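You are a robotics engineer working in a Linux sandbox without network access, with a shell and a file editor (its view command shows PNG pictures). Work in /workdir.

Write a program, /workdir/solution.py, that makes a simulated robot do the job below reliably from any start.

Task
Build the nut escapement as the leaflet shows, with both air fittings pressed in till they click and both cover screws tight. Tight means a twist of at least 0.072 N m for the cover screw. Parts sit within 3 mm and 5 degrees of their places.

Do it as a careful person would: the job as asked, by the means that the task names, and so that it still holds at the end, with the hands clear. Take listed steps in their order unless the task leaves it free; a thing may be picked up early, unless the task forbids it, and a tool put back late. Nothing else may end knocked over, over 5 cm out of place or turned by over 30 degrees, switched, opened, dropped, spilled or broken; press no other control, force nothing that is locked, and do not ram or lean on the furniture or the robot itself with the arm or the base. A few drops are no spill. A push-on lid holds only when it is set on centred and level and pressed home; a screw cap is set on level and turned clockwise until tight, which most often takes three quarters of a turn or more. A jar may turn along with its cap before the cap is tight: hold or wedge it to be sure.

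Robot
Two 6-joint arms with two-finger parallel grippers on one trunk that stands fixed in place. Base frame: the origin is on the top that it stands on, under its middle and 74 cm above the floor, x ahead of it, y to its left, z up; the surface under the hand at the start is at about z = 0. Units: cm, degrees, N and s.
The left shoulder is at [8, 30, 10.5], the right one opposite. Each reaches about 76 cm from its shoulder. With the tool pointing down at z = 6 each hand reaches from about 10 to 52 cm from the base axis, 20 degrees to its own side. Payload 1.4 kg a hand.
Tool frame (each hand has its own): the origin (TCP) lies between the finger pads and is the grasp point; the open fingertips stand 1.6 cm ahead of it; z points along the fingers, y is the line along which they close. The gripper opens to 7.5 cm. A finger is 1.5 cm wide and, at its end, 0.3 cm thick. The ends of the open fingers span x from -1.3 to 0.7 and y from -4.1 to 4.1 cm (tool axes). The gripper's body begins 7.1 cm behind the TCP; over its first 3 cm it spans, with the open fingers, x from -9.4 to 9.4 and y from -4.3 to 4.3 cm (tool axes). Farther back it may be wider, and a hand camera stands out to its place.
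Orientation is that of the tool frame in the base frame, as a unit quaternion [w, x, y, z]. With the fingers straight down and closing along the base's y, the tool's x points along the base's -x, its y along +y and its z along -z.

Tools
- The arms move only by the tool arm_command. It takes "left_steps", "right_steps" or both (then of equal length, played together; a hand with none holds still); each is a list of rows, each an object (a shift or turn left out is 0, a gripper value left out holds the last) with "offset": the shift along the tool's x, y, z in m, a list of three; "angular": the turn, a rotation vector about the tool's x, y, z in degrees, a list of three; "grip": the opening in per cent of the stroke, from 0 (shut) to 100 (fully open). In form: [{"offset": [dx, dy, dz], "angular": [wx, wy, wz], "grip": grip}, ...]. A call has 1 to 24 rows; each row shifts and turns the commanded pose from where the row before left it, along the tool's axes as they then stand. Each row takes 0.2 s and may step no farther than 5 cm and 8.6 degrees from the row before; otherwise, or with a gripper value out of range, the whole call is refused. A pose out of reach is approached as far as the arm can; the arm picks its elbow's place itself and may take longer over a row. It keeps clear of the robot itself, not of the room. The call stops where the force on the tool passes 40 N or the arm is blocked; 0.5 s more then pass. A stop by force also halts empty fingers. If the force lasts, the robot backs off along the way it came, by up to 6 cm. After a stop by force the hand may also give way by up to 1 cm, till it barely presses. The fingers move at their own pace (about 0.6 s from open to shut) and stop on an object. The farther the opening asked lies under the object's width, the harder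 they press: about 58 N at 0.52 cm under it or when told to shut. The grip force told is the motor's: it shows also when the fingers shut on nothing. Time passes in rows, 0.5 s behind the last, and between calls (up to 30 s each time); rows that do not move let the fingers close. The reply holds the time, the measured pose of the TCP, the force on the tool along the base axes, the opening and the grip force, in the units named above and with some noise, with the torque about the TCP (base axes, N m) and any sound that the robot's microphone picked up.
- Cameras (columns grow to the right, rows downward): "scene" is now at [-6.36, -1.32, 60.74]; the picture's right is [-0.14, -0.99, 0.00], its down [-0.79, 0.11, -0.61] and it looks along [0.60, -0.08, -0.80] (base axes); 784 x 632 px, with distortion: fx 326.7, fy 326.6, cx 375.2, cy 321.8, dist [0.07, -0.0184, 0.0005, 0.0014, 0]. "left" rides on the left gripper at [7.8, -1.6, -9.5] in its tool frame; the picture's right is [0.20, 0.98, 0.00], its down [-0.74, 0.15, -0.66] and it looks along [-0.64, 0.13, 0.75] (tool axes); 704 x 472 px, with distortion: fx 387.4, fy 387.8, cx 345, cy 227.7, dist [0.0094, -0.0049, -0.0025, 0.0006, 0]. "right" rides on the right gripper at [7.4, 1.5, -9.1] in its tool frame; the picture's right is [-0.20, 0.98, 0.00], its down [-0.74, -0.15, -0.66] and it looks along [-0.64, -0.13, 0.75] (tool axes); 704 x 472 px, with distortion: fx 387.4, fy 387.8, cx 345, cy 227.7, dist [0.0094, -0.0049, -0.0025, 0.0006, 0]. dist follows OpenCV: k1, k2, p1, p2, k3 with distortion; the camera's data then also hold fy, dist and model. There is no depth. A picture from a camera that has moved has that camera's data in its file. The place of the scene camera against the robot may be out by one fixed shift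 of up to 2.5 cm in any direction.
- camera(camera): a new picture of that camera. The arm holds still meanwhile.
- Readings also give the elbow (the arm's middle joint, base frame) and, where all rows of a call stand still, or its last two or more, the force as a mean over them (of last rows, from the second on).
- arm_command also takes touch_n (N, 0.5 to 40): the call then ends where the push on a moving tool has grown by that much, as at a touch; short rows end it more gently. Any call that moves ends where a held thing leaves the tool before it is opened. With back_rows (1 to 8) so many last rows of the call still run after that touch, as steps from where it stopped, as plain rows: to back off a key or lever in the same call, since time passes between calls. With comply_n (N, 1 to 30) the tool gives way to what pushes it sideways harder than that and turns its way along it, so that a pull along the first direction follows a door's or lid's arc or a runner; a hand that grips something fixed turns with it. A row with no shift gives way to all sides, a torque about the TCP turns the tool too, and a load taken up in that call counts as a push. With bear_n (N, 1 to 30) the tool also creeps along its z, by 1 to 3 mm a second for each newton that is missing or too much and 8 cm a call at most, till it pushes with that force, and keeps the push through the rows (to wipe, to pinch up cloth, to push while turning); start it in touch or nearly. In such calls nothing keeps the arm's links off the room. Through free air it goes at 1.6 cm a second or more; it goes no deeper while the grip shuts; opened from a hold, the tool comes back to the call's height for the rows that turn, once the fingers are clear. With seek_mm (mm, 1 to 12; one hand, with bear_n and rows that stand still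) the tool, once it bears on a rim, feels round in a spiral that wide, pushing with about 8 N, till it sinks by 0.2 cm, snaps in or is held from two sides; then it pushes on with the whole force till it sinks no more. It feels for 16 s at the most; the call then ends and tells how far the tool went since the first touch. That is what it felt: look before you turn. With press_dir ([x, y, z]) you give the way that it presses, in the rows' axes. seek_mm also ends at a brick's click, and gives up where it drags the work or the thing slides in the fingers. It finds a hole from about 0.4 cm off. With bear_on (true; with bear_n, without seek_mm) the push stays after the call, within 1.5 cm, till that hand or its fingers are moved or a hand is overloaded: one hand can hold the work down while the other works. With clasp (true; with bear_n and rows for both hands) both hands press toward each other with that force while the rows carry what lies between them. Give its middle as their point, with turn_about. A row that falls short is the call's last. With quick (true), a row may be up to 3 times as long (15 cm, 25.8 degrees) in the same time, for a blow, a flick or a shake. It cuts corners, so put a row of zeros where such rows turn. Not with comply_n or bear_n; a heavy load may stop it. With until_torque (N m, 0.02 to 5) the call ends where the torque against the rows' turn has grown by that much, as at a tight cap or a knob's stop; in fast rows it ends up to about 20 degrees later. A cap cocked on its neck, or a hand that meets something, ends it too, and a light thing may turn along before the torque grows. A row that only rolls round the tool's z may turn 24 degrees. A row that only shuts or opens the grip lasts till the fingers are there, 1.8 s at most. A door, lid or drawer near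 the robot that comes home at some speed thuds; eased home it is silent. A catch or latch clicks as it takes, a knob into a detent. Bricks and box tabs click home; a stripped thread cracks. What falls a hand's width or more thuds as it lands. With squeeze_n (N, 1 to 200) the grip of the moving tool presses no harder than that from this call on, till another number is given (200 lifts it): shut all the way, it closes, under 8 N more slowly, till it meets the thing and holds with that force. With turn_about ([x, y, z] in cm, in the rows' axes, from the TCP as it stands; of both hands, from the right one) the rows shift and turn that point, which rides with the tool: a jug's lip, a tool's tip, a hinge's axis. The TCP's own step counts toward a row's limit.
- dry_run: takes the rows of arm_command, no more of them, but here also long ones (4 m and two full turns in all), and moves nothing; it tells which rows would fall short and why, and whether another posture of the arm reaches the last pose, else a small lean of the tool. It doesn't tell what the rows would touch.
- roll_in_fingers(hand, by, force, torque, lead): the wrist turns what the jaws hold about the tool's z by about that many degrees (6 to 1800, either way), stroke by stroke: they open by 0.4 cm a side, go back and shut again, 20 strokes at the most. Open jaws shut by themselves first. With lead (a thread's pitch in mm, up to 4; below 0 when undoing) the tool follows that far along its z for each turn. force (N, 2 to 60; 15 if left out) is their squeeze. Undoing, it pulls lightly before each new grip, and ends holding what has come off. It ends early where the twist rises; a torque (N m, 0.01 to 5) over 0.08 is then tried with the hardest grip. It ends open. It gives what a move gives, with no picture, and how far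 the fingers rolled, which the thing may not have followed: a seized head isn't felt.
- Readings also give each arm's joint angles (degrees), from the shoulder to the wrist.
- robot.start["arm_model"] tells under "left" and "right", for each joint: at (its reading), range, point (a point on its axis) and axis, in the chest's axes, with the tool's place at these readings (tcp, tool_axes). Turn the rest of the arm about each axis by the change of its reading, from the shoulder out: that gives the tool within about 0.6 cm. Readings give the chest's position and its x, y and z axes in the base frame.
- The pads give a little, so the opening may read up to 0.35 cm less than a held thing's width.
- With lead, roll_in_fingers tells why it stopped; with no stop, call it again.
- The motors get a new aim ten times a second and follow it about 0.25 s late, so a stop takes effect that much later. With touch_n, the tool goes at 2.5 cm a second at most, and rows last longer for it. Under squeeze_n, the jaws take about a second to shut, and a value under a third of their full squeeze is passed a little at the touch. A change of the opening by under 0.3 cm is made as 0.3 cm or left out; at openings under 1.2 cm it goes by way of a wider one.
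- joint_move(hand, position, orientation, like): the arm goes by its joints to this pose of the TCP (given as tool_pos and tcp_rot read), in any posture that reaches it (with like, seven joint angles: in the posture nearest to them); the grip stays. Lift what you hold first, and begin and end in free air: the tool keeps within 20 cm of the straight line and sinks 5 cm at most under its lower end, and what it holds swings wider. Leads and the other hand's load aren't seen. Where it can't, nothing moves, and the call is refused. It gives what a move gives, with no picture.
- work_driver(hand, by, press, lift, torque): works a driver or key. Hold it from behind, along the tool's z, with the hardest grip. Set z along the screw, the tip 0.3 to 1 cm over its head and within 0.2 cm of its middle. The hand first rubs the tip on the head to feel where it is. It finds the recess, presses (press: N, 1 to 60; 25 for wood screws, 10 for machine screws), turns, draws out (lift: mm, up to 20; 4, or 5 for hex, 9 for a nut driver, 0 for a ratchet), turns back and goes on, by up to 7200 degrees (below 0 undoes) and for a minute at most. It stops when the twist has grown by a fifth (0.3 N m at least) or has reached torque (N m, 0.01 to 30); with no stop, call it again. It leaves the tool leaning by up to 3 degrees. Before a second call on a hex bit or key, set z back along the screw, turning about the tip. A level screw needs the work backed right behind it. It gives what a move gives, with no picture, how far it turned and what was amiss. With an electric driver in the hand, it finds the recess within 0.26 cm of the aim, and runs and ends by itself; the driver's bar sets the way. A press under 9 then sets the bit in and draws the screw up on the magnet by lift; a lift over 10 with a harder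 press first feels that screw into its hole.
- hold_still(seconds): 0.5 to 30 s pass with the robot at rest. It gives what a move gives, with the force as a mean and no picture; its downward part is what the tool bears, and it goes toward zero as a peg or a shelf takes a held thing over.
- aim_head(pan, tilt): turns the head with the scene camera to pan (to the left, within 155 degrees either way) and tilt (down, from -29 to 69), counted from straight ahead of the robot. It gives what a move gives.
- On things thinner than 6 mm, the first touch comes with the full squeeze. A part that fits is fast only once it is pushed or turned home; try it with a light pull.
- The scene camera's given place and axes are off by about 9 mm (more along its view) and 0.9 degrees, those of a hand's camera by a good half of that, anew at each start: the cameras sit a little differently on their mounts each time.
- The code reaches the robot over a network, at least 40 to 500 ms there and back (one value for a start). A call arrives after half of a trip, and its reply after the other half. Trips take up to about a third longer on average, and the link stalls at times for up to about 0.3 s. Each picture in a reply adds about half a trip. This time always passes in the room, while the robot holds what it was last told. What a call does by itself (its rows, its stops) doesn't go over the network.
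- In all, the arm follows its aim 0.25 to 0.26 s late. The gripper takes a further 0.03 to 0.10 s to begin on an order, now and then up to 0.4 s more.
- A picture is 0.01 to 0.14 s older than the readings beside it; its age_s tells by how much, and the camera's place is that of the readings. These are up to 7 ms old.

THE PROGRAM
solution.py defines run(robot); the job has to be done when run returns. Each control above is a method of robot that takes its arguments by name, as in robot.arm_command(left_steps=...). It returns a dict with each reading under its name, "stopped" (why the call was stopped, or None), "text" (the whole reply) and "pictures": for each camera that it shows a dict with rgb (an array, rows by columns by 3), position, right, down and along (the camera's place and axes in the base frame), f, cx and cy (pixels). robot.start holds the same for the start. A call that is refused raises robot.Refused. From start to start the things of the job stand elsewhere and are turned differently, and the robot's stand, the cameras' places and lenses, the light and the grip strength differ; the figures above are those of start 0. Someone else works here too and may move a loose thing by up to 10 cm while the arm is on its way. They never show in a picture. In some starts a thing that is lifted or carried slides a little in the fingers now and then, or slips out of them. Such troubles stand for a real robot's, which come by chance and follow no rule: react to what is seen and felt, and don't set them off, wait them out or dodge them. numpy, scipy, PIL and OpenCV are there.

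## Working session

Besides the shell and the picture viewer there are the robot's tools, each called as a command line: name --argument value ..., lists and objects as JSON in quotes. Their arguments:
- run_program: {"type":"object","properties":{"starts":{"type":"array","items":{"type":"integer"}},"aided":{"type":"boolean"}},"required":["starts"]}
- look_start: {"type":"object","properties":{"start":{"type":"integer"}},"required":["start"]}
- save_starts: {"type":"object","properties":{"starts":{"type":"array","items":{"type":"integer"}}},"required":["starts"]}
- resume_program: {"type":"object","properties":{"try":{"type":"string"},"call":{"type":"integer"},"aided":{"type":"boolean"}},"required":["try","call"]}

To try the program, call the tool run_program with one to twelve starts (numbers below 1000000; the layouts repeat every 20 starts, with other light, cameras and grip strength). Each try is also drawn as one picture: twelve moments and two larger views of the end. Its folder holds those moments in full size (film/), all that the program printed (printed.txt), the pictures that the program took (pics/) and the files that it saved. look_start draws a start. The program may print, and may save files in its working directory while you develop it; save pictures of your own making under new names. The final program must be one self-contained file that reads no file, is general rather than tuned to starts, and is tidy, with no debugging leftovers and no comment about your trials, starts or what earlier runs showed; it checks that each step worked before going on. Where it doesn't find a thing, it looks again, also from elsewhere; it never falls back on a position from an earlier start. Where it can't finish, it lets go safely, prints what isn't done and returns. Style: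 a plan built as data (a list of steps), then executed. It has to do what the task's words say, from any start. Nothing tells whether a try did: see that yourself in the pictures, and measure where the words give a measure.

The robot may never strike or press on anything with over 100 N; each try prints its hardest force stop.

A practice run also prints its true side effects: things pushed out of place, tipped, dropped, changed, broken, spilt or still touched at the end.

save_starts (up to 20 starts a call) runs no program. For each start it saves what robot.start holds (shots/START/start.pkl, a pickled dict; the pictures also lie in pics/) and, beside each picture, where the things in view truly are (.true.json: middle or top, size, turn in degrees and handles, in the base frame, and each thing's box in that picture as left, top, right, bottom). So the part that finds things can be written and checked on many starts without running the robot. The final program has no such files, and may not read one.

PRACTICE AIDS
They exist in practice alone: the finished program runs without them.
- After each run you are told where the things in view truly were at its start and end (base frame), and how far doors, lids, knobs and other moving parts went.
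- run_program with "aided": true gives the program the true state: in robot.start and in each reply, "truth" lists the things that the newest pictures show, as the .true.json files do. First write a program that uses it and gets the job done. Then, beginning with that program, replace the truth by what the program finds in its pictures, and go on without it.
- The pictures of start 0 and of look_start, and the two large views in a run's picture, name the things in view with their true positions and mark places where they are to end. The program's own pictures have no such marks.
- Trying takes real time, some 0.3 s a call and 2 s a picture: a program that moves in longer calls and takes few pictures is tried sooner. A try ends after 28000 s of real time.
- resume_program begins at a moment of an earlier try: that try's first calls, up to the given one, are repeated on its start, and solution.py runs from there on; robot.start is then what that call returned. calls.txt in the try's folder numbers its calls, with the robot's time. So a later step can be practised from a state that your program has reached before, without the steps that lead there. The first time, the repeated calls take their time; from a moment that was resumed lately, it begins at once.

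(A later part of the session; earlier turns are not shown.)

View /workdir/tmp/g0.png

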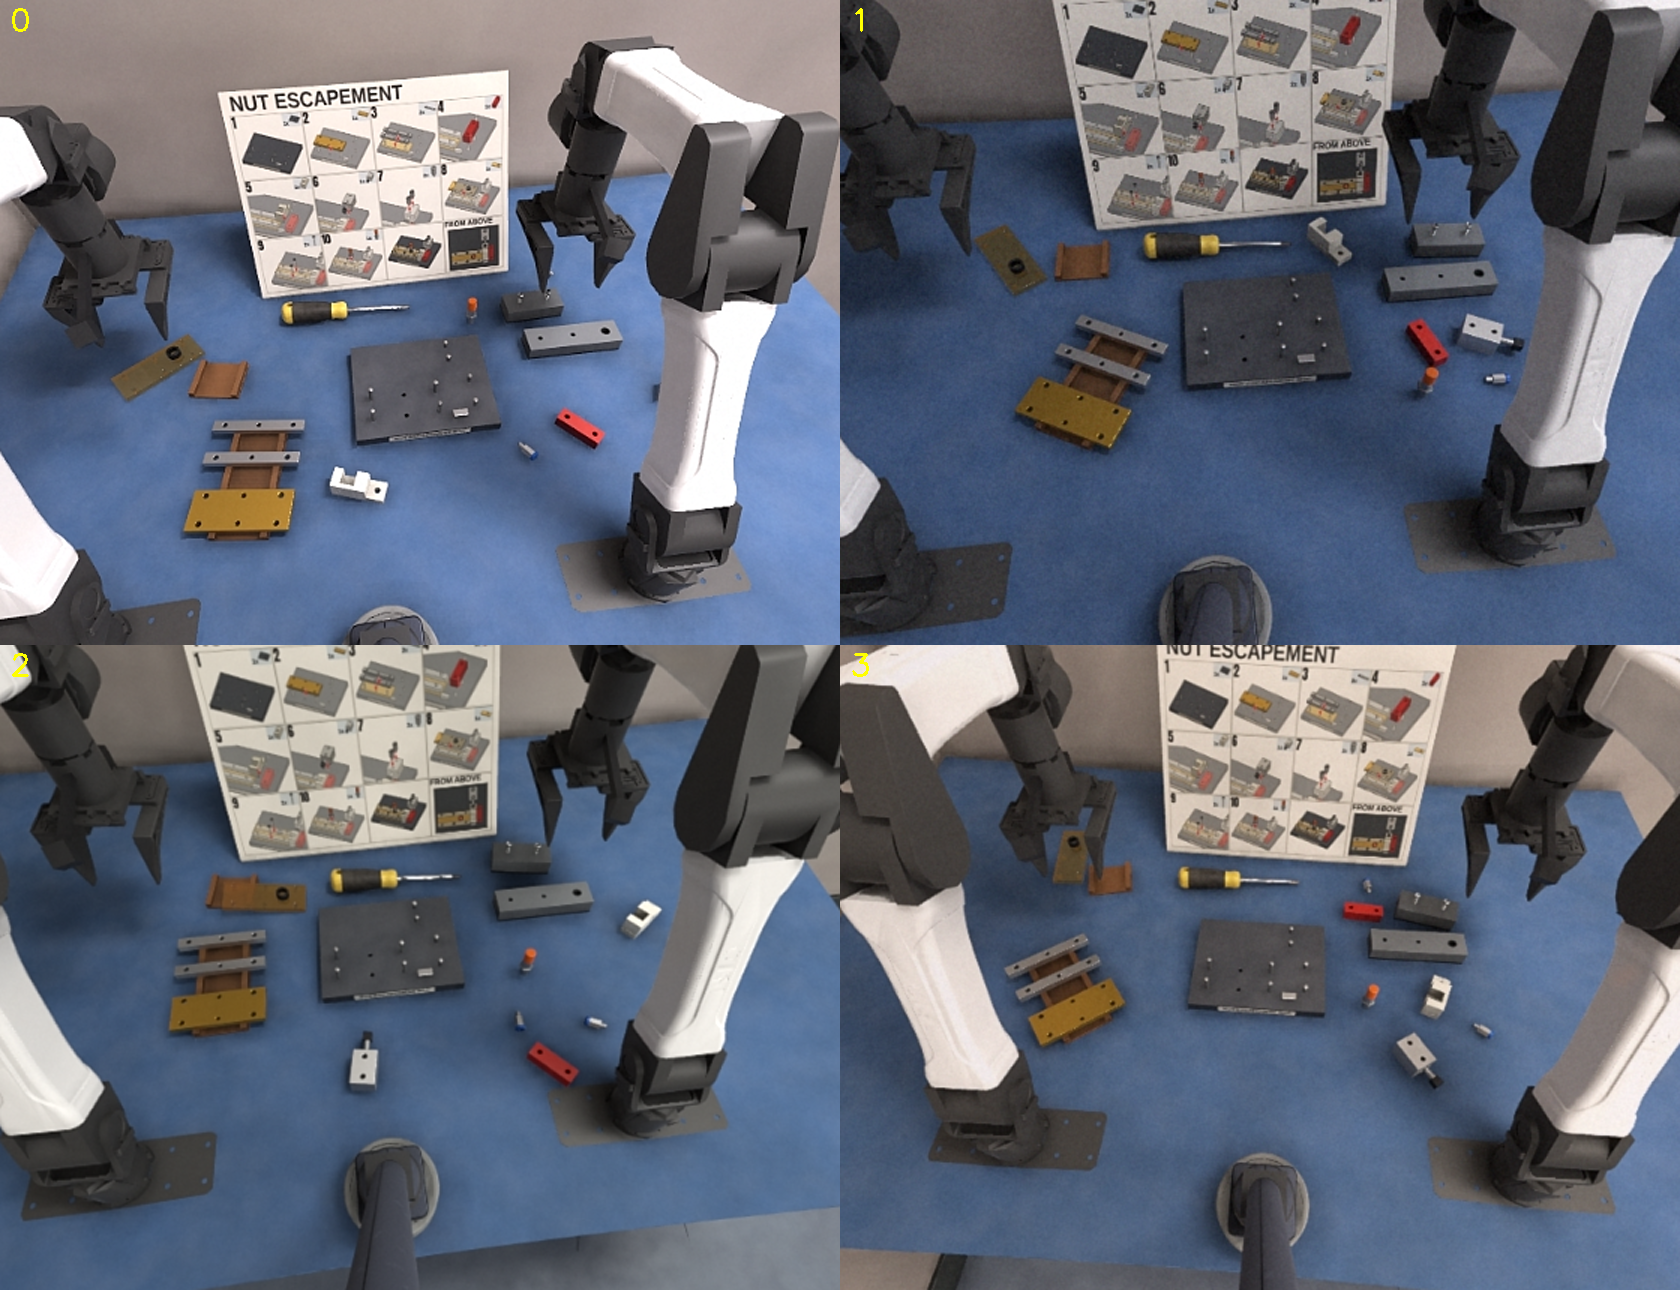

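View /workdir/tmp/g1.png

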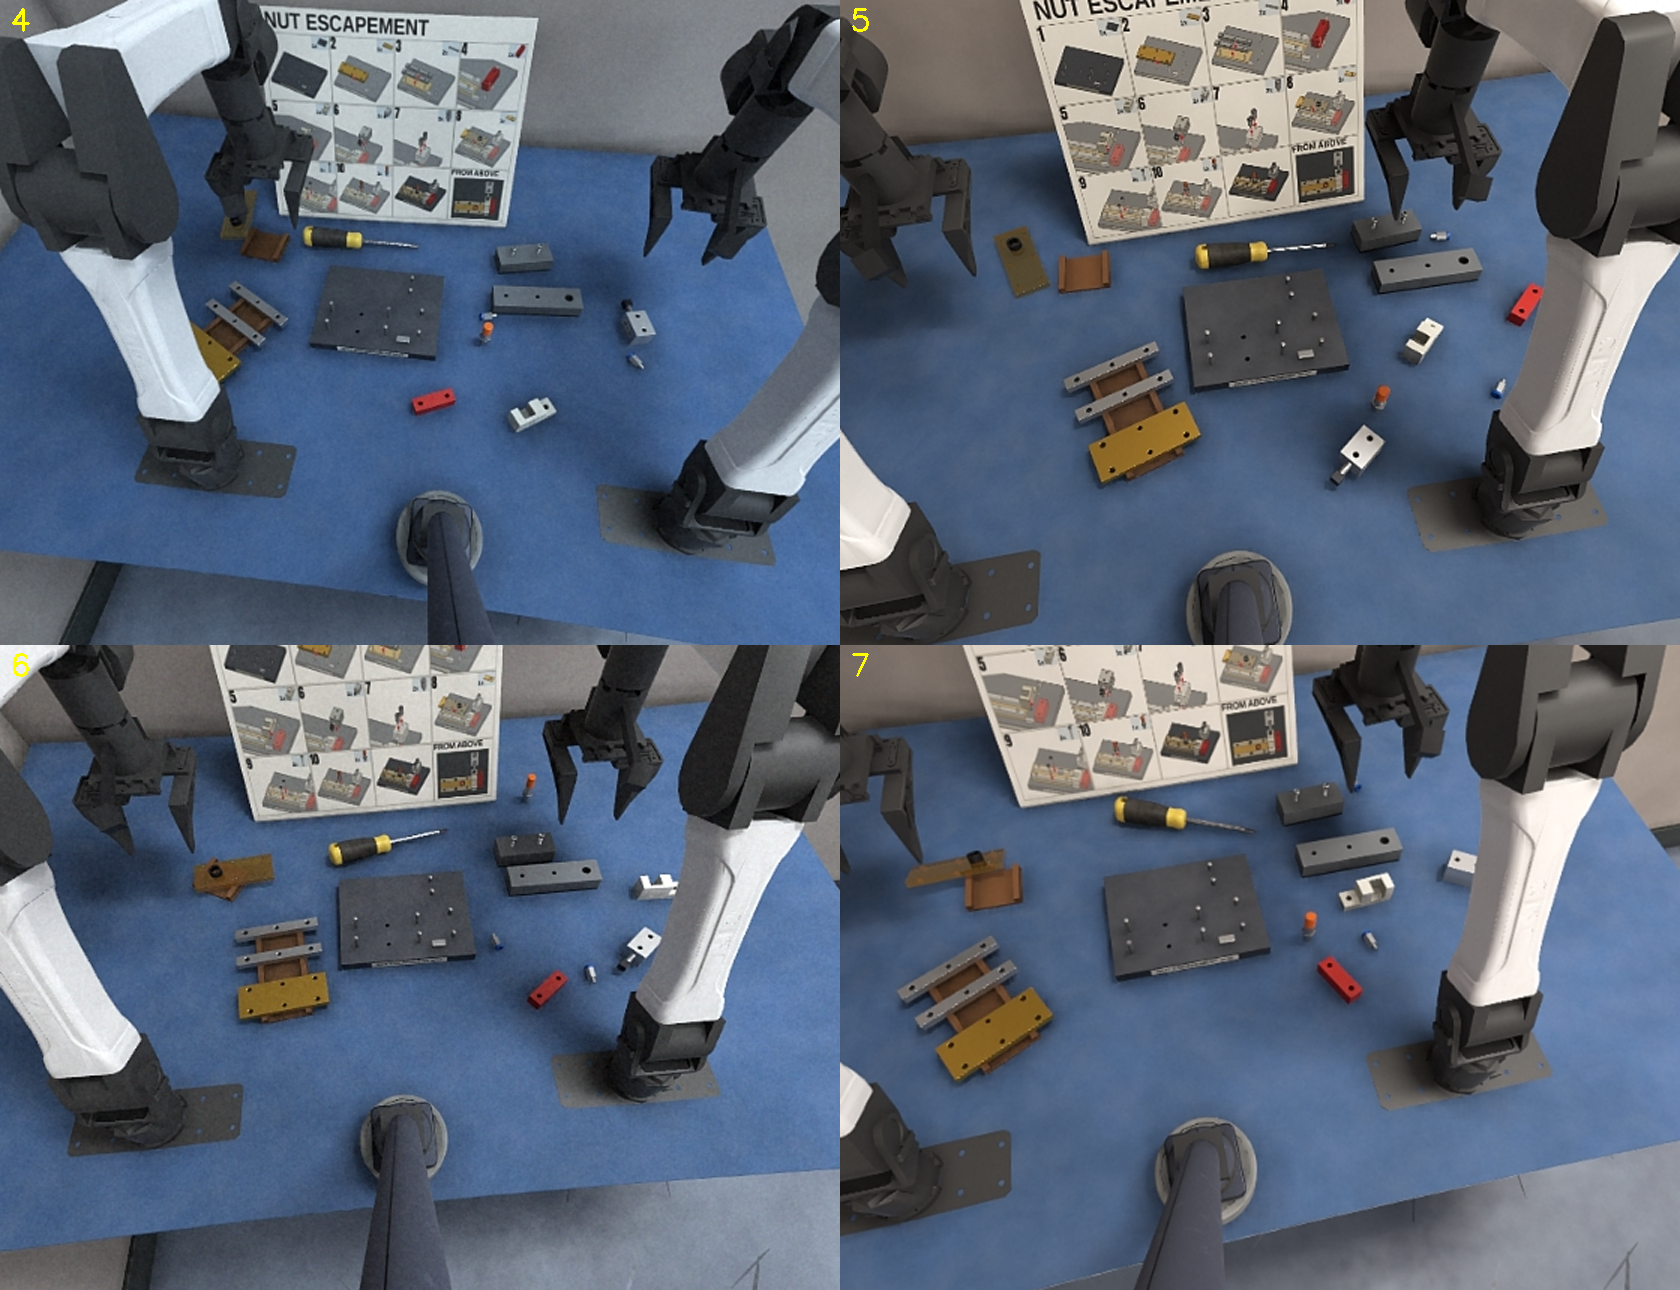

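```bash
cd /workdir && python3 -c "
import json
names={}
for s in range(20):
    seen={}
    for c in ('scene','left','right'):
        t=json.load(open(f'/workdir/shots/{s}/pics/000_{c}.true.json'))
        for th in t['things']:
            seen[(th['name'],tuple(th['centre']))]=th
    for th in seen.values():
        names.setdefault(th['name'],[]).append((s,th))
for n,l in names.items():
    print(n,l[0][1]['size'])
    print('  ',' | '.join(f\"{s}:{th['centre'][0]:.0f},{th['centre'][1]:.0f},{th['centre'][2]} y{th['yaw']:.0f}\"+(f\" t{th['tilt']}\" if th['tilt'] else '') for s,th in l))
"
```

```text
brass wear plate [12.0, 4.8, 0.8]
   0:18,16,1.6 y-98 | 1:23,15,1.6 y-117 | 2:25,20,1.6 y-89 | 3:23,27,1.6 y-53 | 4:22,37,1.6 y-121 | 5:19,8,1.6 y-72 | 6:21,15,1.6 y-83 | 7:20,21,1.6 y-62 | 8:21,23,1.6 y-104 | 9:26,31,1.6 y-125 | 10:16,24,1.6 y-67 | 12:14,14,1.6 y-115 | 13:18,47,1.6 y-95 | 14:18,42,1.6 y-69 | 15:21,22,1.6 y-53 | 16:15,24,1.6 y-89 | 17:21,29,1.6 y-98 | 18:15,45,1.6 y-83 | 19:15,22,1.6 y-82
track rail [12.0, 1.5, 1.0]
   0:24,15,1.7 y-98 | 0:29,15,1.7 y-98 | 1:29,12,1.7 y-117 | 1:33,10,1.7 y-117 | 2:32,21,1.7 y-89 | 2:36,21,1.7 y-89 | 3:28,31,1.7 y-53 | 3:32,34,1.7 y-53 | 4:27,34,1.7 y-121 | 4:31,32,1.7 y-121 | 5:25,10,1.7 y-72 | 5:30,12,1.7 y-72 | 6:27,16,1.7 y-83 | 6:32,16,1.7 y-83 | 7:26,24,1.7 y-62 | 7:30,26,1.7 y-62 | 8:27,22,1.7 y-104 | 8:32,20,1.7 y-104 | 9:32,27,1.7 y-125 | 9:36,25,1.7 y-125 | 10:22,26,1.7 y-67 | 10:27,28,1.7 y-67 | 11:25,36,1.7 y-125 | 11:29,34,1.7 y-125 | 12:20,11,1.7 y-115 | 12:24,9,1.7 y-115 | 13:24,46,1.7 y-95 | 14:24,44,1.7 y-69 | 14:28,46,1.7 y-69 | 15:27,26,1.7 y-53 | 15:30,29,1.7 y-53 | 16:21,24,1.7 y-89 | 16:26,24,1.7 y-89 | 17:28,28,1.7 y-98 | 17:32,27,1.7 y-98 | 18:21,46,1.7 y-83 | 18:26,46,1.7 y-83 | 19:22,23,1.7 y-82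 | 19:26,24,1.7 y-82
amber cover [12.0, 4.8, 1.8]
   0:42,30,0.9 y-54 | 1:48,25,0.9 y-147 | 2:44,15,1.8 y-92 t8 | 3:53,36,0.9 y6 | 4:51,41,0.9 y-172 | 5:50,24,0.9 y18 | 6:43,23,2.1 y98 | 7:47,26,1.8 y-86 t23 | 8:54,37,0.9 y88 | 9:44,41,0.9 y-106 | 10:47,31,2.1 y-75 | 11:46,42,1.8 y179 t24 | 12:39,19,1.7 y65 t8 | 13:48,50,1.7 y-47 t20 | 14:46,54,1.8 y-118 t8 | 15:42,25,2.1 y86 | 16:37,33,1.5 y-57 t15 | 17:50,36,1.6 y-124 t7 | 18:33,49,2.1 y73 t11 | 19:38,27,0.9 y-103
white shuttle [2.4, 6.6, 2.8]
   0:19,2,1.4 y161 | 1:46,-18,1.4 y123 | 2:33,-40,1.4 y-141 | 3:30,-24,1.4 y-112 | 4:18,-12,1.4 y-147 | 5:28,-28,1.4 y-136 | 6:34,-42,1.4 y178 | 7:31,-27,1.4 y5 | 8:28,-39,1.4 y-85 | 9:18,-2,1.4 y135 | 10:19,-15,1.4 y60 | 11:13,12,1.4 y27 | 12:30,-48,1.4 y175 | 13:10,-0,1.4 y-166 | 14:14,8,1.4 y39 | 15:19,5,1.4 y178 | 16:35,-43,1.4 y-98 | 17:7,-12,1.4 y-17 | 18:30,1,1.4 y139 | 19:17,-21,1.4 y-39
red guide [2.0, 6.0, 1.8]
   0:23,-28,0.9 y132 | 1:29,-28,0.9 y108 | 2:12,-21,0.9 y-47 | 3:44,-14,0.9 y175 | 4:18,2,0.9 y-156 | 5:30,-43,0.9 y-137 | 6:19,-22,0.9 y-142 | 7:19,-20,0.9 y115 | 8:14,1,0.9 y147 | 9:19,16,0.9 y-60 | 10:18,3,0.9 y74 | 11:11,4,0.9 y176 | 12:17,-6,0.9 y-141 | 13:19,-3,0.9 y121 | 14:52,-14,0.9 y-43 | 15:35,-36,0.9 y31 | 16:21,-20,0.9 y-135 | 17:50,-30,0.9 y-108 | 18:47,-11,0.9 y-86 | 19:26,-20,0.9 y-115
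orange sensor [1.9, 1.9, 5.1]
   0:44,-17,2.6 y-162 | 1:22,-26,2.6 y-42 | 2:27,-21,2.6 y105 | 3:27,-14,2.6 y86 | 4:29,-5,2.6 y155 | 5:19,-20,2.6 y-12 | 6:56,-26,2.6 y129 | 7:26,-18,2.6 y-139 | 8:55,-25,2.6 y-100 | 9:52,-16,2.6 y-114 | 10:36,-32,2.6 y88 | 11:44,2,2.6 y-76 | 12:48,-19,2.6 y-160 | 13:27,-7,2.6 y-8 | 14:29,5,2.6 y-9 | 15:57,-26,2.6 y7 | 16:27,-18,2.6 y169 | 17:31,-14,2.6 y-15 | 18:21,18,2.6 y-104 | 19:40,-32,2.6 y18
air fitting [1.3, 1.3, 2.7]
   0:21,-20,0.6 y36 t88 | 0:54,-32,0.6 y-136 t88 | 1:23,-35,0.6 y87 t88 | 2:17,-29,0.6 y-117 t88 | 2:19,-19,0.6 y-5 t88 | 3:25,-29,0.6 y54 t88 | 3:50,-15,0.6 y-171 t88 | 4:34,-5,0.6 y-75 t88 | 4:28,-28,0.6 y-142 t88 | 5:44,-36,0.6 y81 t88 | 5:20,-35,0.6 y-42 t88 | 6:21,-28,0.6 y-178 t88 | 6:28,-16,0.6 y11 t88 | 7:51,-31,0.6 y15 t88 | 7:24,-25,0.6 y-168 t88 | 8:20,-7,0.6 y45 t88 | 8:31,-26,0.6 y-165 t88 | 9:32,-14,0.6 y99 t88 | 9:29,-26,0.6 y23 t88 | 10:18,9,0.6 y133 t88 | 10:31,-27,0.6 y120 t88 | 11:13,-9,0.6 y66 t88 | 11:14,-22,0.6 y114 t88 | 12:54,-10,0.6 y31 t88 | 12:35,-40,0.6 y93 t88 | 13:21,-11,0.6 y158 t88 | 13:36,10,0.6 y-101 t88 | 14:21,21,0.6 y168 t88 | 14:33,1,0.6 y-89 t88 | 15:28,-24,0.6 y102 t88 | 15:30,-16,0.6 y-137 t88 | 16:13,2,0.6 y162 t88 | 16:38,-14,0.6 y36 t88 | 17:29,-36,0.6 y160 t88 | 17:17,-16,0.6 y-105 t88 | 18:39,-14,0.6 y164 t88 | 18:24,-11,0.6 y-68 t88 | 19:15,-30,0.6 y162 t88 | 19:16,-6,0.6 y106 t88
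cover screw [0.9, 0.9, 3.9]
   0:46,-25,2.4 y-88 | 0:46,-30,2.4 y-88 | 1:45,-32,2.4 y-94 | 1:45,-37,2.4 y-94 | 2:47,-23,2.4 y-101 | 2:47,-27,2.4 y-101 | 3:46,-22,2.4 y-103 | 3:45,-26,2.4 y-103 | 4:47,-13,2.4 y-77 | 5:46,-26,2.4 y-85 | 5:46,-30,2.4 y-85 | 6:44,-21,2.4 y-89 | 6:44,-25,2.4 y-89 | 7:48,-21,2.4 y-87 | 7:48,-26,2.4 y-87 | 8:46,-13,2.4 y-84 | 8:46,-17,2.4 y-84 | 9:45,-13,2.4 y-80 | 9:45,-17,2.4 y-80 | 10:46,-23,2.4 y-108 | 10:45,-27,2.4 y-108 | 11:42,-9,2.4 y-110 | 11:40,-13,2.4 y-110 | 12:49,-28,2.4 y-94 | 12:49,-32,2.4 y-94 | 13:48,1,2.4 y-115 | 13:46,-3,2.4 y-115 | 14:46,2,2.4 y-94 | 14:45,-3,2.4 y-94 | 15:50,-20,2.4 y-90 | 15:50,-24,2.4 y-90 | 16:40,-24,2.4 y-84 | 16:41,-28,2.4 y-84 | 17:46,-18,2.4 y-78 | 17:47,-23,2.4 y-78 | 18:45,3,2.4 y-72 | 18:46,-1,2.4 y-72 | 19:42,-20,2.4 y-94 | 19:42,-24,2.4 y-94
fitting stand [14.0, 4.0, 2.4]
   0:38,-32,1.2 y-90 | 1:38,-32,1.2 y-90 | 2:38,-26,1.2 y-90 | 3:38,-22,1.2 y-90 | 4:38,-13,1.2 y-86 | 5:38,-32,1.2 y-90 | 6:38,-26,1.2 y-90 | 7:38,-26,1.2 y-90 | 8:38,-22,1.2 y-90 | 9:38,-16,1.2 y-90 | 10:38,-22,1.2 y-90 | 11:33,-12,1.2 y-90 | 12:38,-32,1.2 y-90 | 14:38,-2,1.2 y-90 | 15:38,-22,1.2 y-90 | 16:33,-26,1.2 y-90 | 17:38,-22,1.2 y-90 | 19:33,-26,1.2 y-90
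screw holder [9.0, 4.0, 2.6]
   0:46,-27,1.3 y-88 | 1:45,-34,1.3 y-94 | 2:47,-25,1.3 y-101 | 3:45,-24,1.3 y-103 | 5:46,-28,1.3 y-85 | 6:44,-23,1.3 y-89 | 7:48,-24,1.3 y-87 | 8:46,-15,1.3 y-84 | 9:45,-15,1.3 y-80 | 10:45,-25,1.3 y-108 | 11:41,-11,1.3 y-110 | 12:49,-30,1.3 y-94 | 14:46,-0,1.3 y-94 | 15:50,-22,1.3 y-90 | 16:41,-26,1.3 y-84 | 17:47,-21,1.3 y-78 | 19:42,-22,1.3 y-94
cover rest [7.0, 6.0, 1.2]
   0:38,21,0.6 y-100 | 1:46,16,0.6 y-90 | 2:46,20,0.6 y-97 | 3:49,29,0.6 y-77 | 4:44,35,0.6 y-96 | 5:46,16,0.6 y-90 | 6:43,26,0.6 y-117 | 7:43,22,0.6 y-90 | 8:48,29,0.6 y-126 | 9:45,31,0.6 y-101 | 10:48,30,0.6 y-60 | 11:43,38,0.6 y-86 | 12:34,13,0.6 y-100 | 13:44,46,0.6 y-111 | 14:43,48,0.6 y-99 | 15:40,23,0.6 y-113 | 16:37,23,0.6 y-62 | 17:46,29,0.6 y-97 | 18:35,52,0.6 y-107 | 19:43,19,0.6 y-56
plate rest [7.0, 15.0, 1.2]
   0:22,16,0.6 y-98 | 1:27,13,0.6 y-117 | 2:30,20,0.6 y-89 | 3:26,30,0.6 y-53 | 4:25,35,0.6 y-121 | 6:25,16,0.6 y-83 | 7:24,23,0.6 y-62 | 8:25,22,0.6 y-104 | 9:30,28,0.6 y-125 | 10:20,25,0.6 y-67 | 11:24,37,0.6 y-125 | 13:22,47,0.6 y-95 | 14:22,43,0.6 y-69 | 15:25,25,0.6 y-53 | 16:19,24,0.6 y-89 | 17:26,28,0.6 y-98 | 19:20,23,0.6 y-82
escapement base [19.5, 15.5, 4.3]
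   0:33,-8,2.2 y-90 | 1:33,-8,2.2 y-90 | 4:33,12,2.2 y-90 | 12:33,-8,2.2 y-90 | 13:33,22,2.2 y-90 | 18:33,22,2.2 y-90
air cylinder [3.0, 7.2, 2.8]
   1:28,-35,1.4 y-27 | 2:16,2,1.4 y81 | 3:18,-20,1.4 y-57 | 4:36,-28,1.4 y104 | 5:13,-15,1.4 y-142 | 6:23,-35,1.4 y-140 | 7:31,-42,1.4 y-34 | 8:13,-13,1.4 y137 | 9:27,-10,1.4 y-20 | 10:21,-26,1.4 y-86 | 11:43,-25,1.4 y-106 | 12:25,-30,1.4 y-113 | 13:29,3,1.4 y-137 | 14:12,-6,1.4 y54 | 15:53,-9,1.4 y180 | 16:23,-38,1.4 y98 | 17:30,-29,1.4 y-137 | 18:18,5,1.4 y167 | 19:38,-39,1.4 y70
bench screwdriver [20.4, 3.4, 3.1]
   4:47,18,1.5 y-86 | 5:46,-11,1.5 y-90 | 11:44,19,1.5 y-75 | 13:45,20,1.5 y-89 | 18:46,24,1.5 y-86
leaflet [42.0, 19.3, 26.5]
   13:64,17,13.3 y-94 | 18:64,21,13.3 y-98
```

View /workdir/tmp/g3.png

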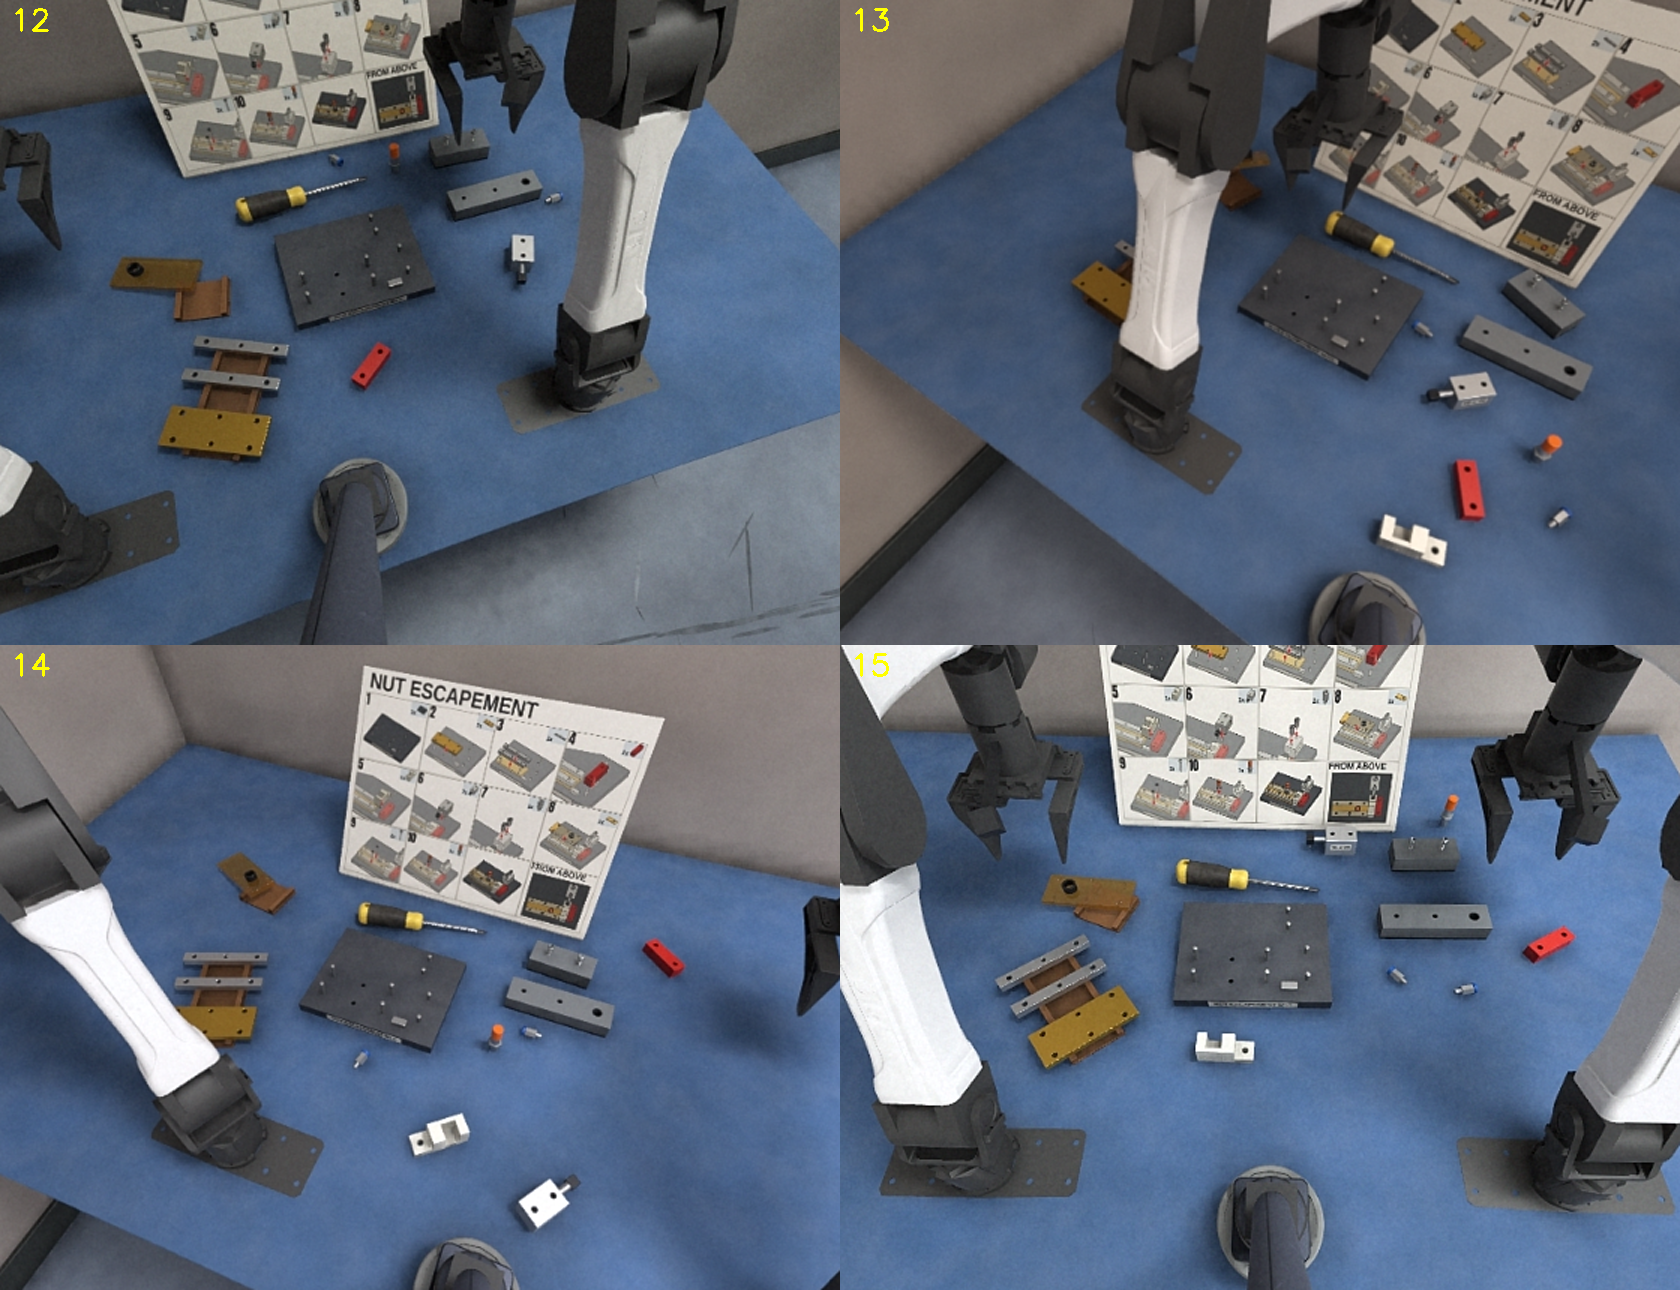

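View /workdir/tmp/g4.png

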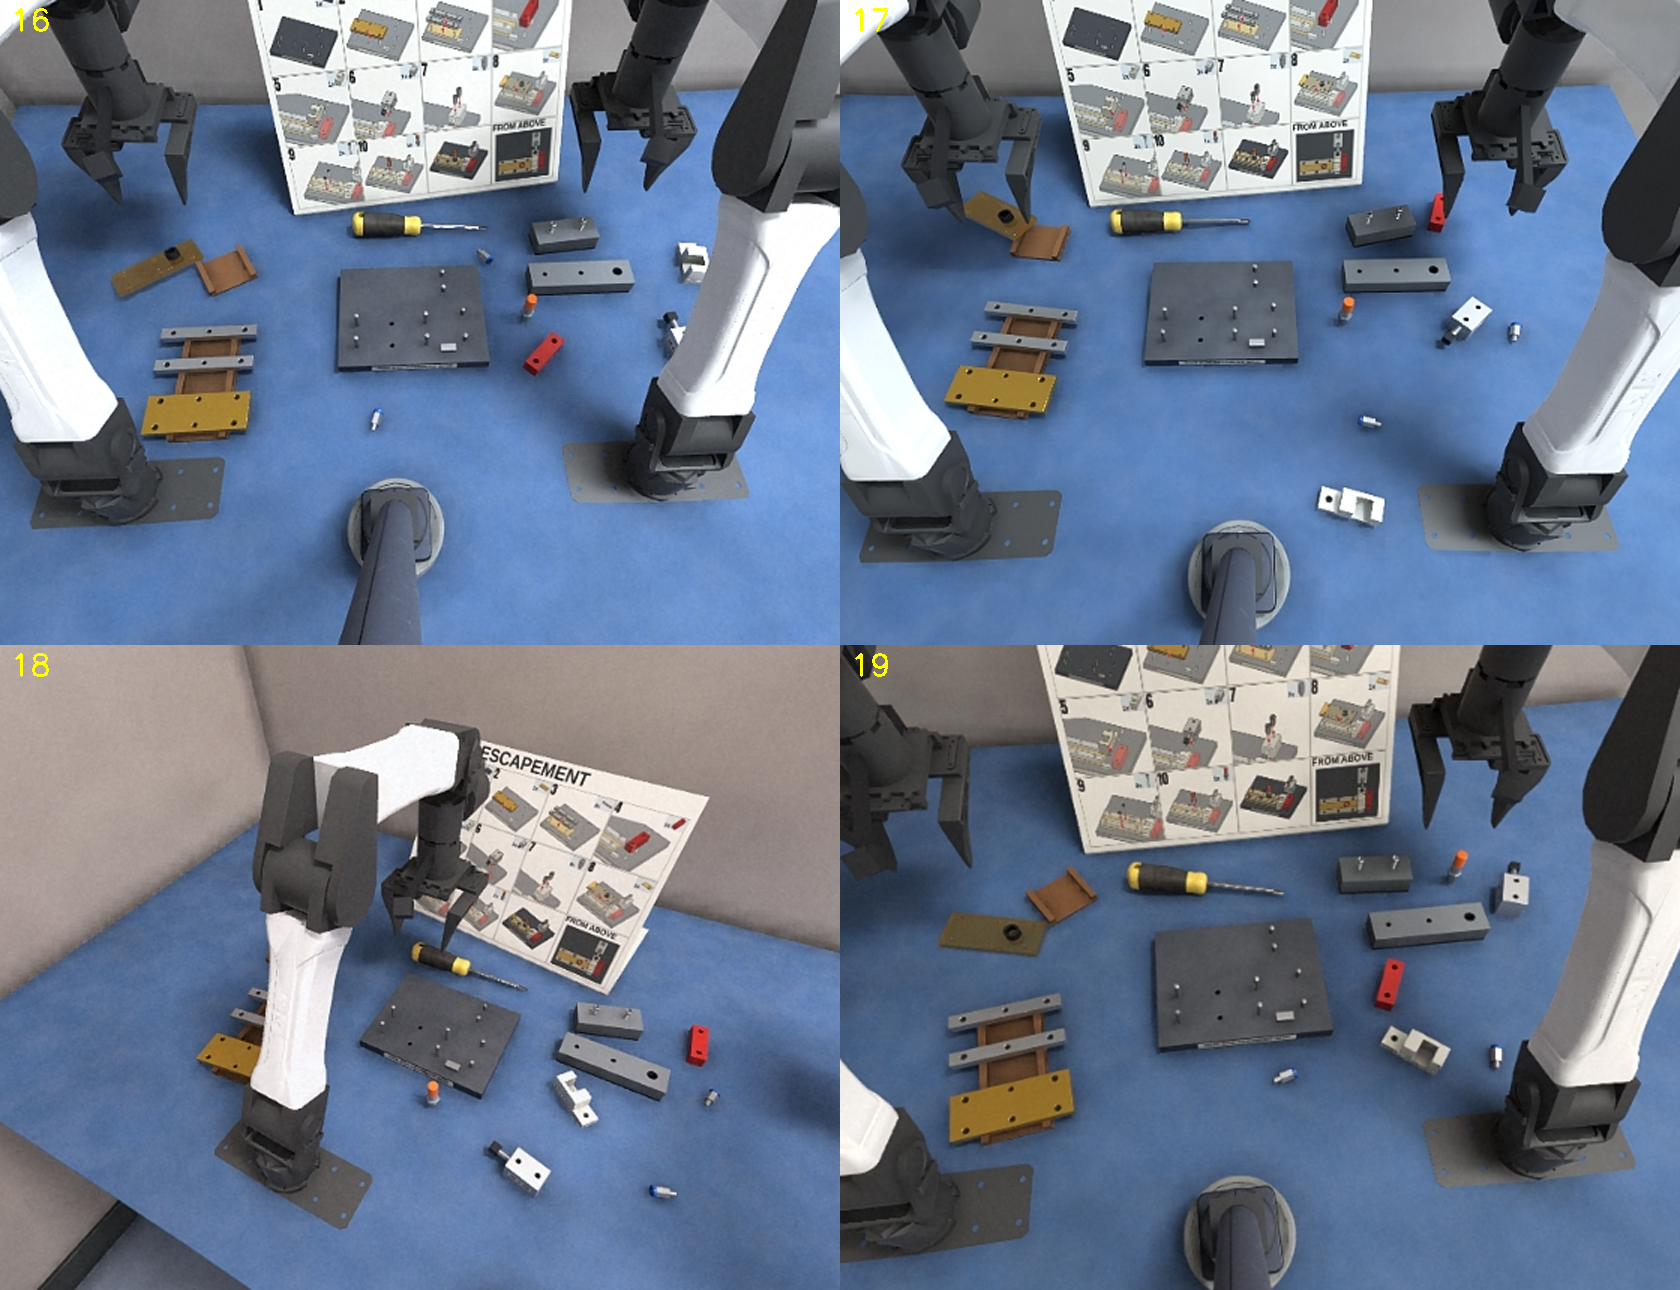

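```bash
mkdir -p /workdir/dev && cd /workdir/dev && cat > kin0.py <<'EOF'
import numpy as np, math, pickle, time
from scipy.spatial.transform import Rotation as Rot

def rotv(v): return Rot.from_rotvec(v).as_matrix()
def Rz(d): return rotv([0,0,math.radians(d)])
def Ry(d): return rotv([0,math.radians(d),0])
def Rx(d): return rotv([math.radians(d),0,0])
DOWN=np.diag([-1.,1.,-1.])
def quat2R(q): return Rot.from_quat([q[1],q[2],q[3],q[0]]).as_matrix()
def R2quat(R):
    x,y,z,w=Rot.from_matrix(R).as_quat(); return [float(w),float(x),float(y),float(z)]
J=[0,1,3,4,5,6]
class Kin:
    def __init__(s,start,side):
        m=start['arm_model'][side]
        c=np.array(start['chest position'])
        s.at=np.array(m['at'])[J]; s.rng=np.array(m['range'])[J]
        s.pt=np.array(m['point'])[J]+c; s.ax=np.array(m['axis'])[J]
        s.ax/=np.linalg.norm(s.ax,axis=1)[:,None]
        s.p=np.array(m['tcp'])+c
        s.R=Rot.from_matrix(np.array(m['tool_axes']).T).as_matrix()
    def fk(s,q,jac=False):
        R=np.eye(3);t=np.zeros(3);P=[];A=[]
        for i in range(6):
            P.append(R@s.pt[i]+t);A.append(R@s.ax[i])
            r=rotv(s.ax[i]*math.radians(q[i]-s.at[i]))
            t=R@(s.pt[i]-r@s.pt[i])+t;R=R@r
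        p=R@s.p+t;Rt=R@s.R
        if not jac: return p,Rt
        P=np.array(P);A=np.array(A)
        return p,Rt,np.vstack([np.cross(A,p-P).T,A.T]),P
    def ik(s,p,R,q0):
        q=np.array(q0,float)
        for it in range(60):
            pp,RR,Jm,_=s.fk(q,True)
            e=np.r_[p-pp,20*Rot.from_matrix(R@RR.T).as_rotvec()]
            if np.linalg.norm(e)<1e-3: break
            Jm[3:]*=20
            d=np.linalg.solve(Jm.T@Jm+0.5*np.eye(6),Jm.T@e)
            d*=min(1,0.4/np.abs(d).max())
            q=np.clip(q+np.degrees(d),s.rng[:,0],s.rng[:,1])
        return q,np.linalg.norm(e)
EOF
cat > reach.py <<'EOF'
from kin0 import *
st=pickle.load(open('../shots/0/start.pkl','rb'))
k=Kin(st,'right')
print(k.at,k.rng)
for z in (1,6,12,18,22,26,30):
    s=''
    for r in range(8,66,2):
        q,e=k.ik(np.array([6+r,-30,z]),DOWN,k.at)
        s+=f' {r}' if e<0.05 else ' .'
    print(z,s)
for z in (1,6,12,22):
  for r in (12,16,20,30,40,45,50):
    q,e=k.ik(np.array([6+r,-30,z]),DOWN,k.at); print(z,r,q.round(0),round(e,2))
EOF
python3 reach.py
```

```text
[ 0.56 25.43 73.63 81.7  89.38  0.9 ] [[-148.  173.]
 [ -88.  118.]
 [   2.  175.]
 [ -88.   88.]
 [   2.  178.]
 [-118.  118.]]
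1  8 10 12 14 16 18 20 22 24 26 28 30 32 34 36 38 40 42 44 46 . . . . . . . . .
6  8 10 12 14 16 18 20 22 24 26 28 30 32 34 36 38 40 42 44 . . . . . . . . . .
12  8 10 12 14 16 18 20 22 24 26 28 30 32 34 36 38 . . . . . . . . . . . . .
18  . . . . . . . 22 . . . . . . . . . . . . . . . . . . . . .
22  . . . . . . . . . . . . . . . . . . . . . . . . . . . . .
26  . . . . . . . . . . . . . . . . . . . . . . . . . . . . .
30  . . . . . . . . . . . . . . . . . . . . . . . . . . . . .
1 12 [ -0. -19. 147.  52.  90.  -0.] 0.0
1 16 [ -0.  -9. 140.  49.  90.  -0.] 0.0
1 20 [ -0.   0. 132.  48.  90.  -0.] 0.0
1 30 [ -0.  21. 107.  52.  90.  -0.] 0.0
1 40 [-0. 42. 73. 65. 90. -0.] 0.0
1 45 [-0. 57. 46. 77. 90. -0.] 0.0
1 50 [-0. 64. 33. 78. 90. -0.] 2.18
6 12 [ -0. -23. 138.  65.  90.  -0.] 0.0
6 16 [ -0. -13. 131.  62.  90.  -0.] 0.0
6 20 [ -0.  -4. 123.  61.  90.  -0.] 0.0
6 30 [ -0.  17. 100.  63.  90.  -0.] 0.0
6 40 [-0. 41. 64. 75. 90. -0.] 0.0
6 45 [-0. 61. 27. 88. 90. -0.] 2.16
6 50 [-0. 62. 28. 79. 90. -0.] 5.27
12 12 [ -0. -24. 125.  79.  90.  -0.] 0.0
12 16 [ -0. -15. 119.  76.  90.  -0.] 0.0
12 20 [ -0.  -6. 111.  75.  90.  -0.] 0.0
12 30 [-0. 16. 88. 77. 90. -0.] 0.0
12 40 [-0. 43. 47. 88. 90. -0.] 1.35
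12 45 [-0. 53. 28. 84. 90. -0.] 10.35
12 50 [-0. 56. 28. 79. 90. -0.] 7.53
22 12 [ -0. -18.  95.  88.  90.  -0.] 8.08
22 16 [ -0. -10.  91.  88.  90.  -0.] 6.47
22 20 [-0. -2. 84. 88. 90. -0.] 5.78
22 30 [-0. 23. 51. 88. 90. -0.] 9.76
22 40 [-0. 39. 28. 83. 90. -0.] 16.3
22 45 [-0. 43. 28. 80. 90. -0.] 12.88
22 50 [-0. 46. 28. 78. 90. -0.] 11.06
```

```bash
cd /workdir/dev && cat > mv0.py <<'EOF'
def pose(r,side): return np.array(r[side+'_tool_pos']),quat2R(r[side+'_tcp_rot'])
def rows_to(p0,R0,p1,R1,step=3.0,ang=7.0,grip=None):
    rv=Rot.from_matrix(R0.T@R1).as_rotvec()
    n=max(1,math.ceil(np.linalg.norm(p1-p0)/step),math.ceil(math.degrees(np.linalg.norm(rv))/ang))
    rows=[];R=R0
    for i in range(n):
        row={'offset':[float(v) for v in R.T@(p1-p0)/n/100],'angular':[float(v) for v in np.degrees(rv)/n]}
        if grip is not None: row['grip']=grip
        rows.append(row);R=R@rotv(rv/n)
    return rows
class Bot:
    def __init__(s,robot):
        s.robot=robot;s.r=robot.start;s.log=[]
    def go(s,side,p,R,grip=None,**kw):
        p=np.array(p,float)
        p0,R0=pose(s.r,side)
        rows=rows_to(p0,R0,p,R,grip=grip)
        for i in range(0,len(rows),24):
            t=time.time()
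            s.r=s.robot.arm_command(**{side+'_steps':rows[i:i+24]},**kw)
        p1,R1=pose(s.r,side)
        print('go',side,p.round(2),'err',(p1-p).round(2),np.degrees(Rot.from_matrix(R1@R.T).as_rotvec()).round(2),s.r['stopped'],list(s.r.get('pictures',{})),'t',s.r['time'],'real',round(time.time()-t,1),s.r[side+'_wrist_force'])
        return s.r
    def snap(s,cam,tag=''):
        r=s.robot.camera(camera=cam)
        s.log.append((tag,cam,r));return r
    def save(s,name='log.pkl'):
        pickle.dump(s.log,open(name,'wb'))
EOF
cat > p1.py <<'EOF'
def run(robot):
    b=Bot(robot)
    print([m for m in dir(robot) if not m.startswith('_')])
    r=b.go('right',[36,-25,16],Ry(-15)@DOWN)
    print(r['text']); print({k:v for k,v in r.items() if k not in('text','pictures')})
    r=b.snap('right'); print(r['text']); print(r.keys())
    r=robot.arm_command(right_steps=[{}]); print(r['text'])
    r=robot.arm_command(right_steps=[{}]); print(r['text'])
    b.r=r
    for y in (-17,-7,3):
        for x,z,a in ((54,15,-50),(57,23,-55),(59,29,-60)):
            b.go('right',[x,y+1,z],Rz(10)@Ry(a)@DOWN)
            b.snap('right',f'leaf{y}_{z}')
        b.go('right',[50,y+1,22],Rz(10)@Ry(-50)@DOWN)
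    b.save()
EOF
cat kin0.py mv0.py p1.py > ../solution.py
```

```text
(no output)
```

run_program --starts '[0]' --aided true

```text
start 0: the program ran to its end; ended at 20 s after 25 calls; force stops 0; side effects: none; picture: runs/003_start0/film.png
truly, at the start (base frame, cm): brass wear plate middle [17.9, 16.2, 1.6], turned -98.0 degrees; track rail middle [24.3, 15.3, 1.7], turned -98.0 degrees; track rail middle [28.9, 14.7, 1.7], turned -98.0 degrees; amber cover middle [42.0, 30.3, 0.9], turned -54.0 degrees; white shuttle middle [19.1, 2.0, 1.4], turned 161.0 degrees; red guide middle [23.4, -27.8, 0.9], turned 132.0 degrees; orange sensor middle [44.5, -17.3, 2.6], turned -162.0 degrees; air fitting middle [21.3, -20.1, 0.6], turned 36.0 degrees; air fitting middle [53.6, -32.5, 0.6], turned -136.0 degrees; cover screw middle [45.5, -25.2, 2.4], turned -88.0 degrees; cover screw middle [45.6, -29.6, 2.4], turned -88.0 degrees; fitting stand middle [38.0, -31.5, 1.2], turned -90.0 degrees; screw holder middle [45.6, -27.4, 1.3], turned -88.0 degrees; cover rest middle [38.3, 21.3, 0.6], turned -100.0 degrees; plate rest middle [22.4, 15.6, 0.6], turned -98.0 degrees; escapement base middle [32.8, -7.8, 2.2], turned -90.0 degrees
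truly, at the end (base frame, cm): brass wear plate middle [17.9, 16.2, 1.6], turned -98.0 degrees; track rail middle [24.3, 15.3, 1.7], turned -98.0 degrees; track rail middle [28.9, 14.7, 1.7], turned -98.0 degrees; amber cover middle [42.0, 30.3, 0.9], turned -54.0 degrees; white shuttle middle [19.1, 2.0, 1.4], turned 161.0 degrees; air cylinder middle [26.1, -44.0, 1.4], turned -31.0 degrees; orange sensor middle [44.5, -17.3, 2.6], turned -162.0 degrees; air fitting middle [21.3, -20.1, 0.6], turned 36.0 degrees; cover rest middle [38.3, 21.3, 0.6], turned -100.0 degrees; leaflet middle [64.0, -4.9, 13.3], turned -89.0 degrees; bench screwdriver middle [48.9, 2.1, 1.5], turned -90.0 degrees; plate rest middle [22.4, 15.6, 0.6], turned -98.0 degrees; escapement base middle [32.8, -7.8, 2.2], turned -90.0 degrees; fitting stand middle [38.0, -31.5, 1.2], turned -90.0 degrees
, 0.09]
right_opening: 7.51
right_gripper_force: 0.0
right_joint angles: [8.8, 4.2, 0.0, 92.0, 69.7, 91.7, 8.3]
right_elbow: [9.91, -29.39, 36.81]
right joints allow a turn about the tool's z of: [110.0, -130.0]
chest position: [-0.0, 0.01, 10.5]
chest axes: [[1.0, 0.0, 0.0], [0.0, 1.0, 0.0], [0.0, 0.0, 1.0]]
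head pan, tilt: [-7.8, 52.7]
time: 2.9
left_tool_pos: [39.67, 29.43, 10.73]
left_tcp_rot: [-0.003, -0.001, 1.0, -0.005]
left_wrist_force: [0.4, 0.7, -0.1]
left_mean force: [-0.24, 0.12, 0.12]
left_moment: [0.02, 0.0, 0.0]
left_opening: 7.51
left_gripper_force: 0.1
left_joint angles: [0.6, 24.6, 0.0, 78.6, 77.1, 89.4, 0.7]
left_elbow: [19.0, 29.92, 34.51]
right_tool_pos: [36.16, -25.17, 15.77]
right_tcp_rot: [0.123, -0.003, 0.992, 0.003]
right_wrist_force: [4.2, 0.0, 2.8]
right_mean force: [3.93, -0.32, 2.15]
right_moment: [0.04, 0.06, 0.04]
right_opening: 7.51
right_gripper_force: 0.1
right_joint angles: [8.8, 4.2, 0.0, 92.0, 69.7, 91.7, 8.3]
right_elbow: [9.91, -29.39, 36.81]
right joints allow a turn about the tool's z of: [110.0, -130.0]
chest position: [-0.0, 0.01, 10.5]
chest axes: [[1.0, 0.0, 0.0], [0.0, 1.0, 0.0], [0.0, 0.0, 1.0]]
head pan, tilt: [-7.8, 52.7]
go right [ 54. -16.  15.] err [-1.4  -0.34  0.1 ] [ 0.14  1.92 -0.61] None [] t 4.9 real 1.7 [-3.9, -0.7, -0.6]
go right [ 57. -16.  23.] err [0.64 0.71 1.5 ] [ 0.96 -4.63  0.13] None [] t 6.3 real 1.3 [-5.4, -1.7, -2.3]
go right [ 59. -16.  29.] err [0.55 0.05 0.69] [ 0.1  -1.82 -0.49] None [] t 7.4 real 1.1 [-5.8, -1.2, -3.1]
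go right [ 50. -16.  22.] err [-0.18 -0.64 -1.76] [-2.27  5.27  1.2 ] None [] t 9.0 real 1.4 [5.5, 0.8, 2.2]
go right [54. -6. 15.] err [-1.03 -0.3   0.69] [-0.14  0.2   0.58] None [] t 10.6 real 1.4 [-4.2, -3.8, -3.5]
go right [57. -6. 23.] err [0.41 1.18 1.89] [ 3.43 -4.42 -0.65] None [] t 11.8 real 1.1 [-6.0, -2.8, -2.5]
go right [59. -6. 29.] err [ 0.76 -0.11  1.48] [ 1.61 -2.87 -0.87] None [] t 13.0 real 1.2 [-3.6, -1.3, -1.0]
go right [50. -6. 22.] err [-1.07 -1.45 -3.1 ] [-5.76  8.02  1.11] None [] t 14.7 real 1.6 [4.5, 3.6, 2.3]
go right [54.  4. 15.] err [-0.35 -0.31  1.83] [ 0.87 -1.46  0.35] None [] t 16.2 real 1.4 [-6.0, -4.0, -3.4]
go right [57.  4. 23.] err [-0.76  1.04 -1.64] [ 2.51 -0.43 -0.57] None [] t 17.5 real 1.4 [-1.9, -1.5, -0.1]
go right [59.  4. 29.] err [-2.89  0.84 -7.57] [ 1.29  4.62 -0.54] None [] t 18.3 real 0.7 [-1.9, -0.6, -0.6]
go right [50.  4. 22.] err [ 0.56 -0.36 -1.12] [-2.49  1.24  0.8 ] None [] t 19.6 real 1.0 [4.6, 4.5, 3.5]
```

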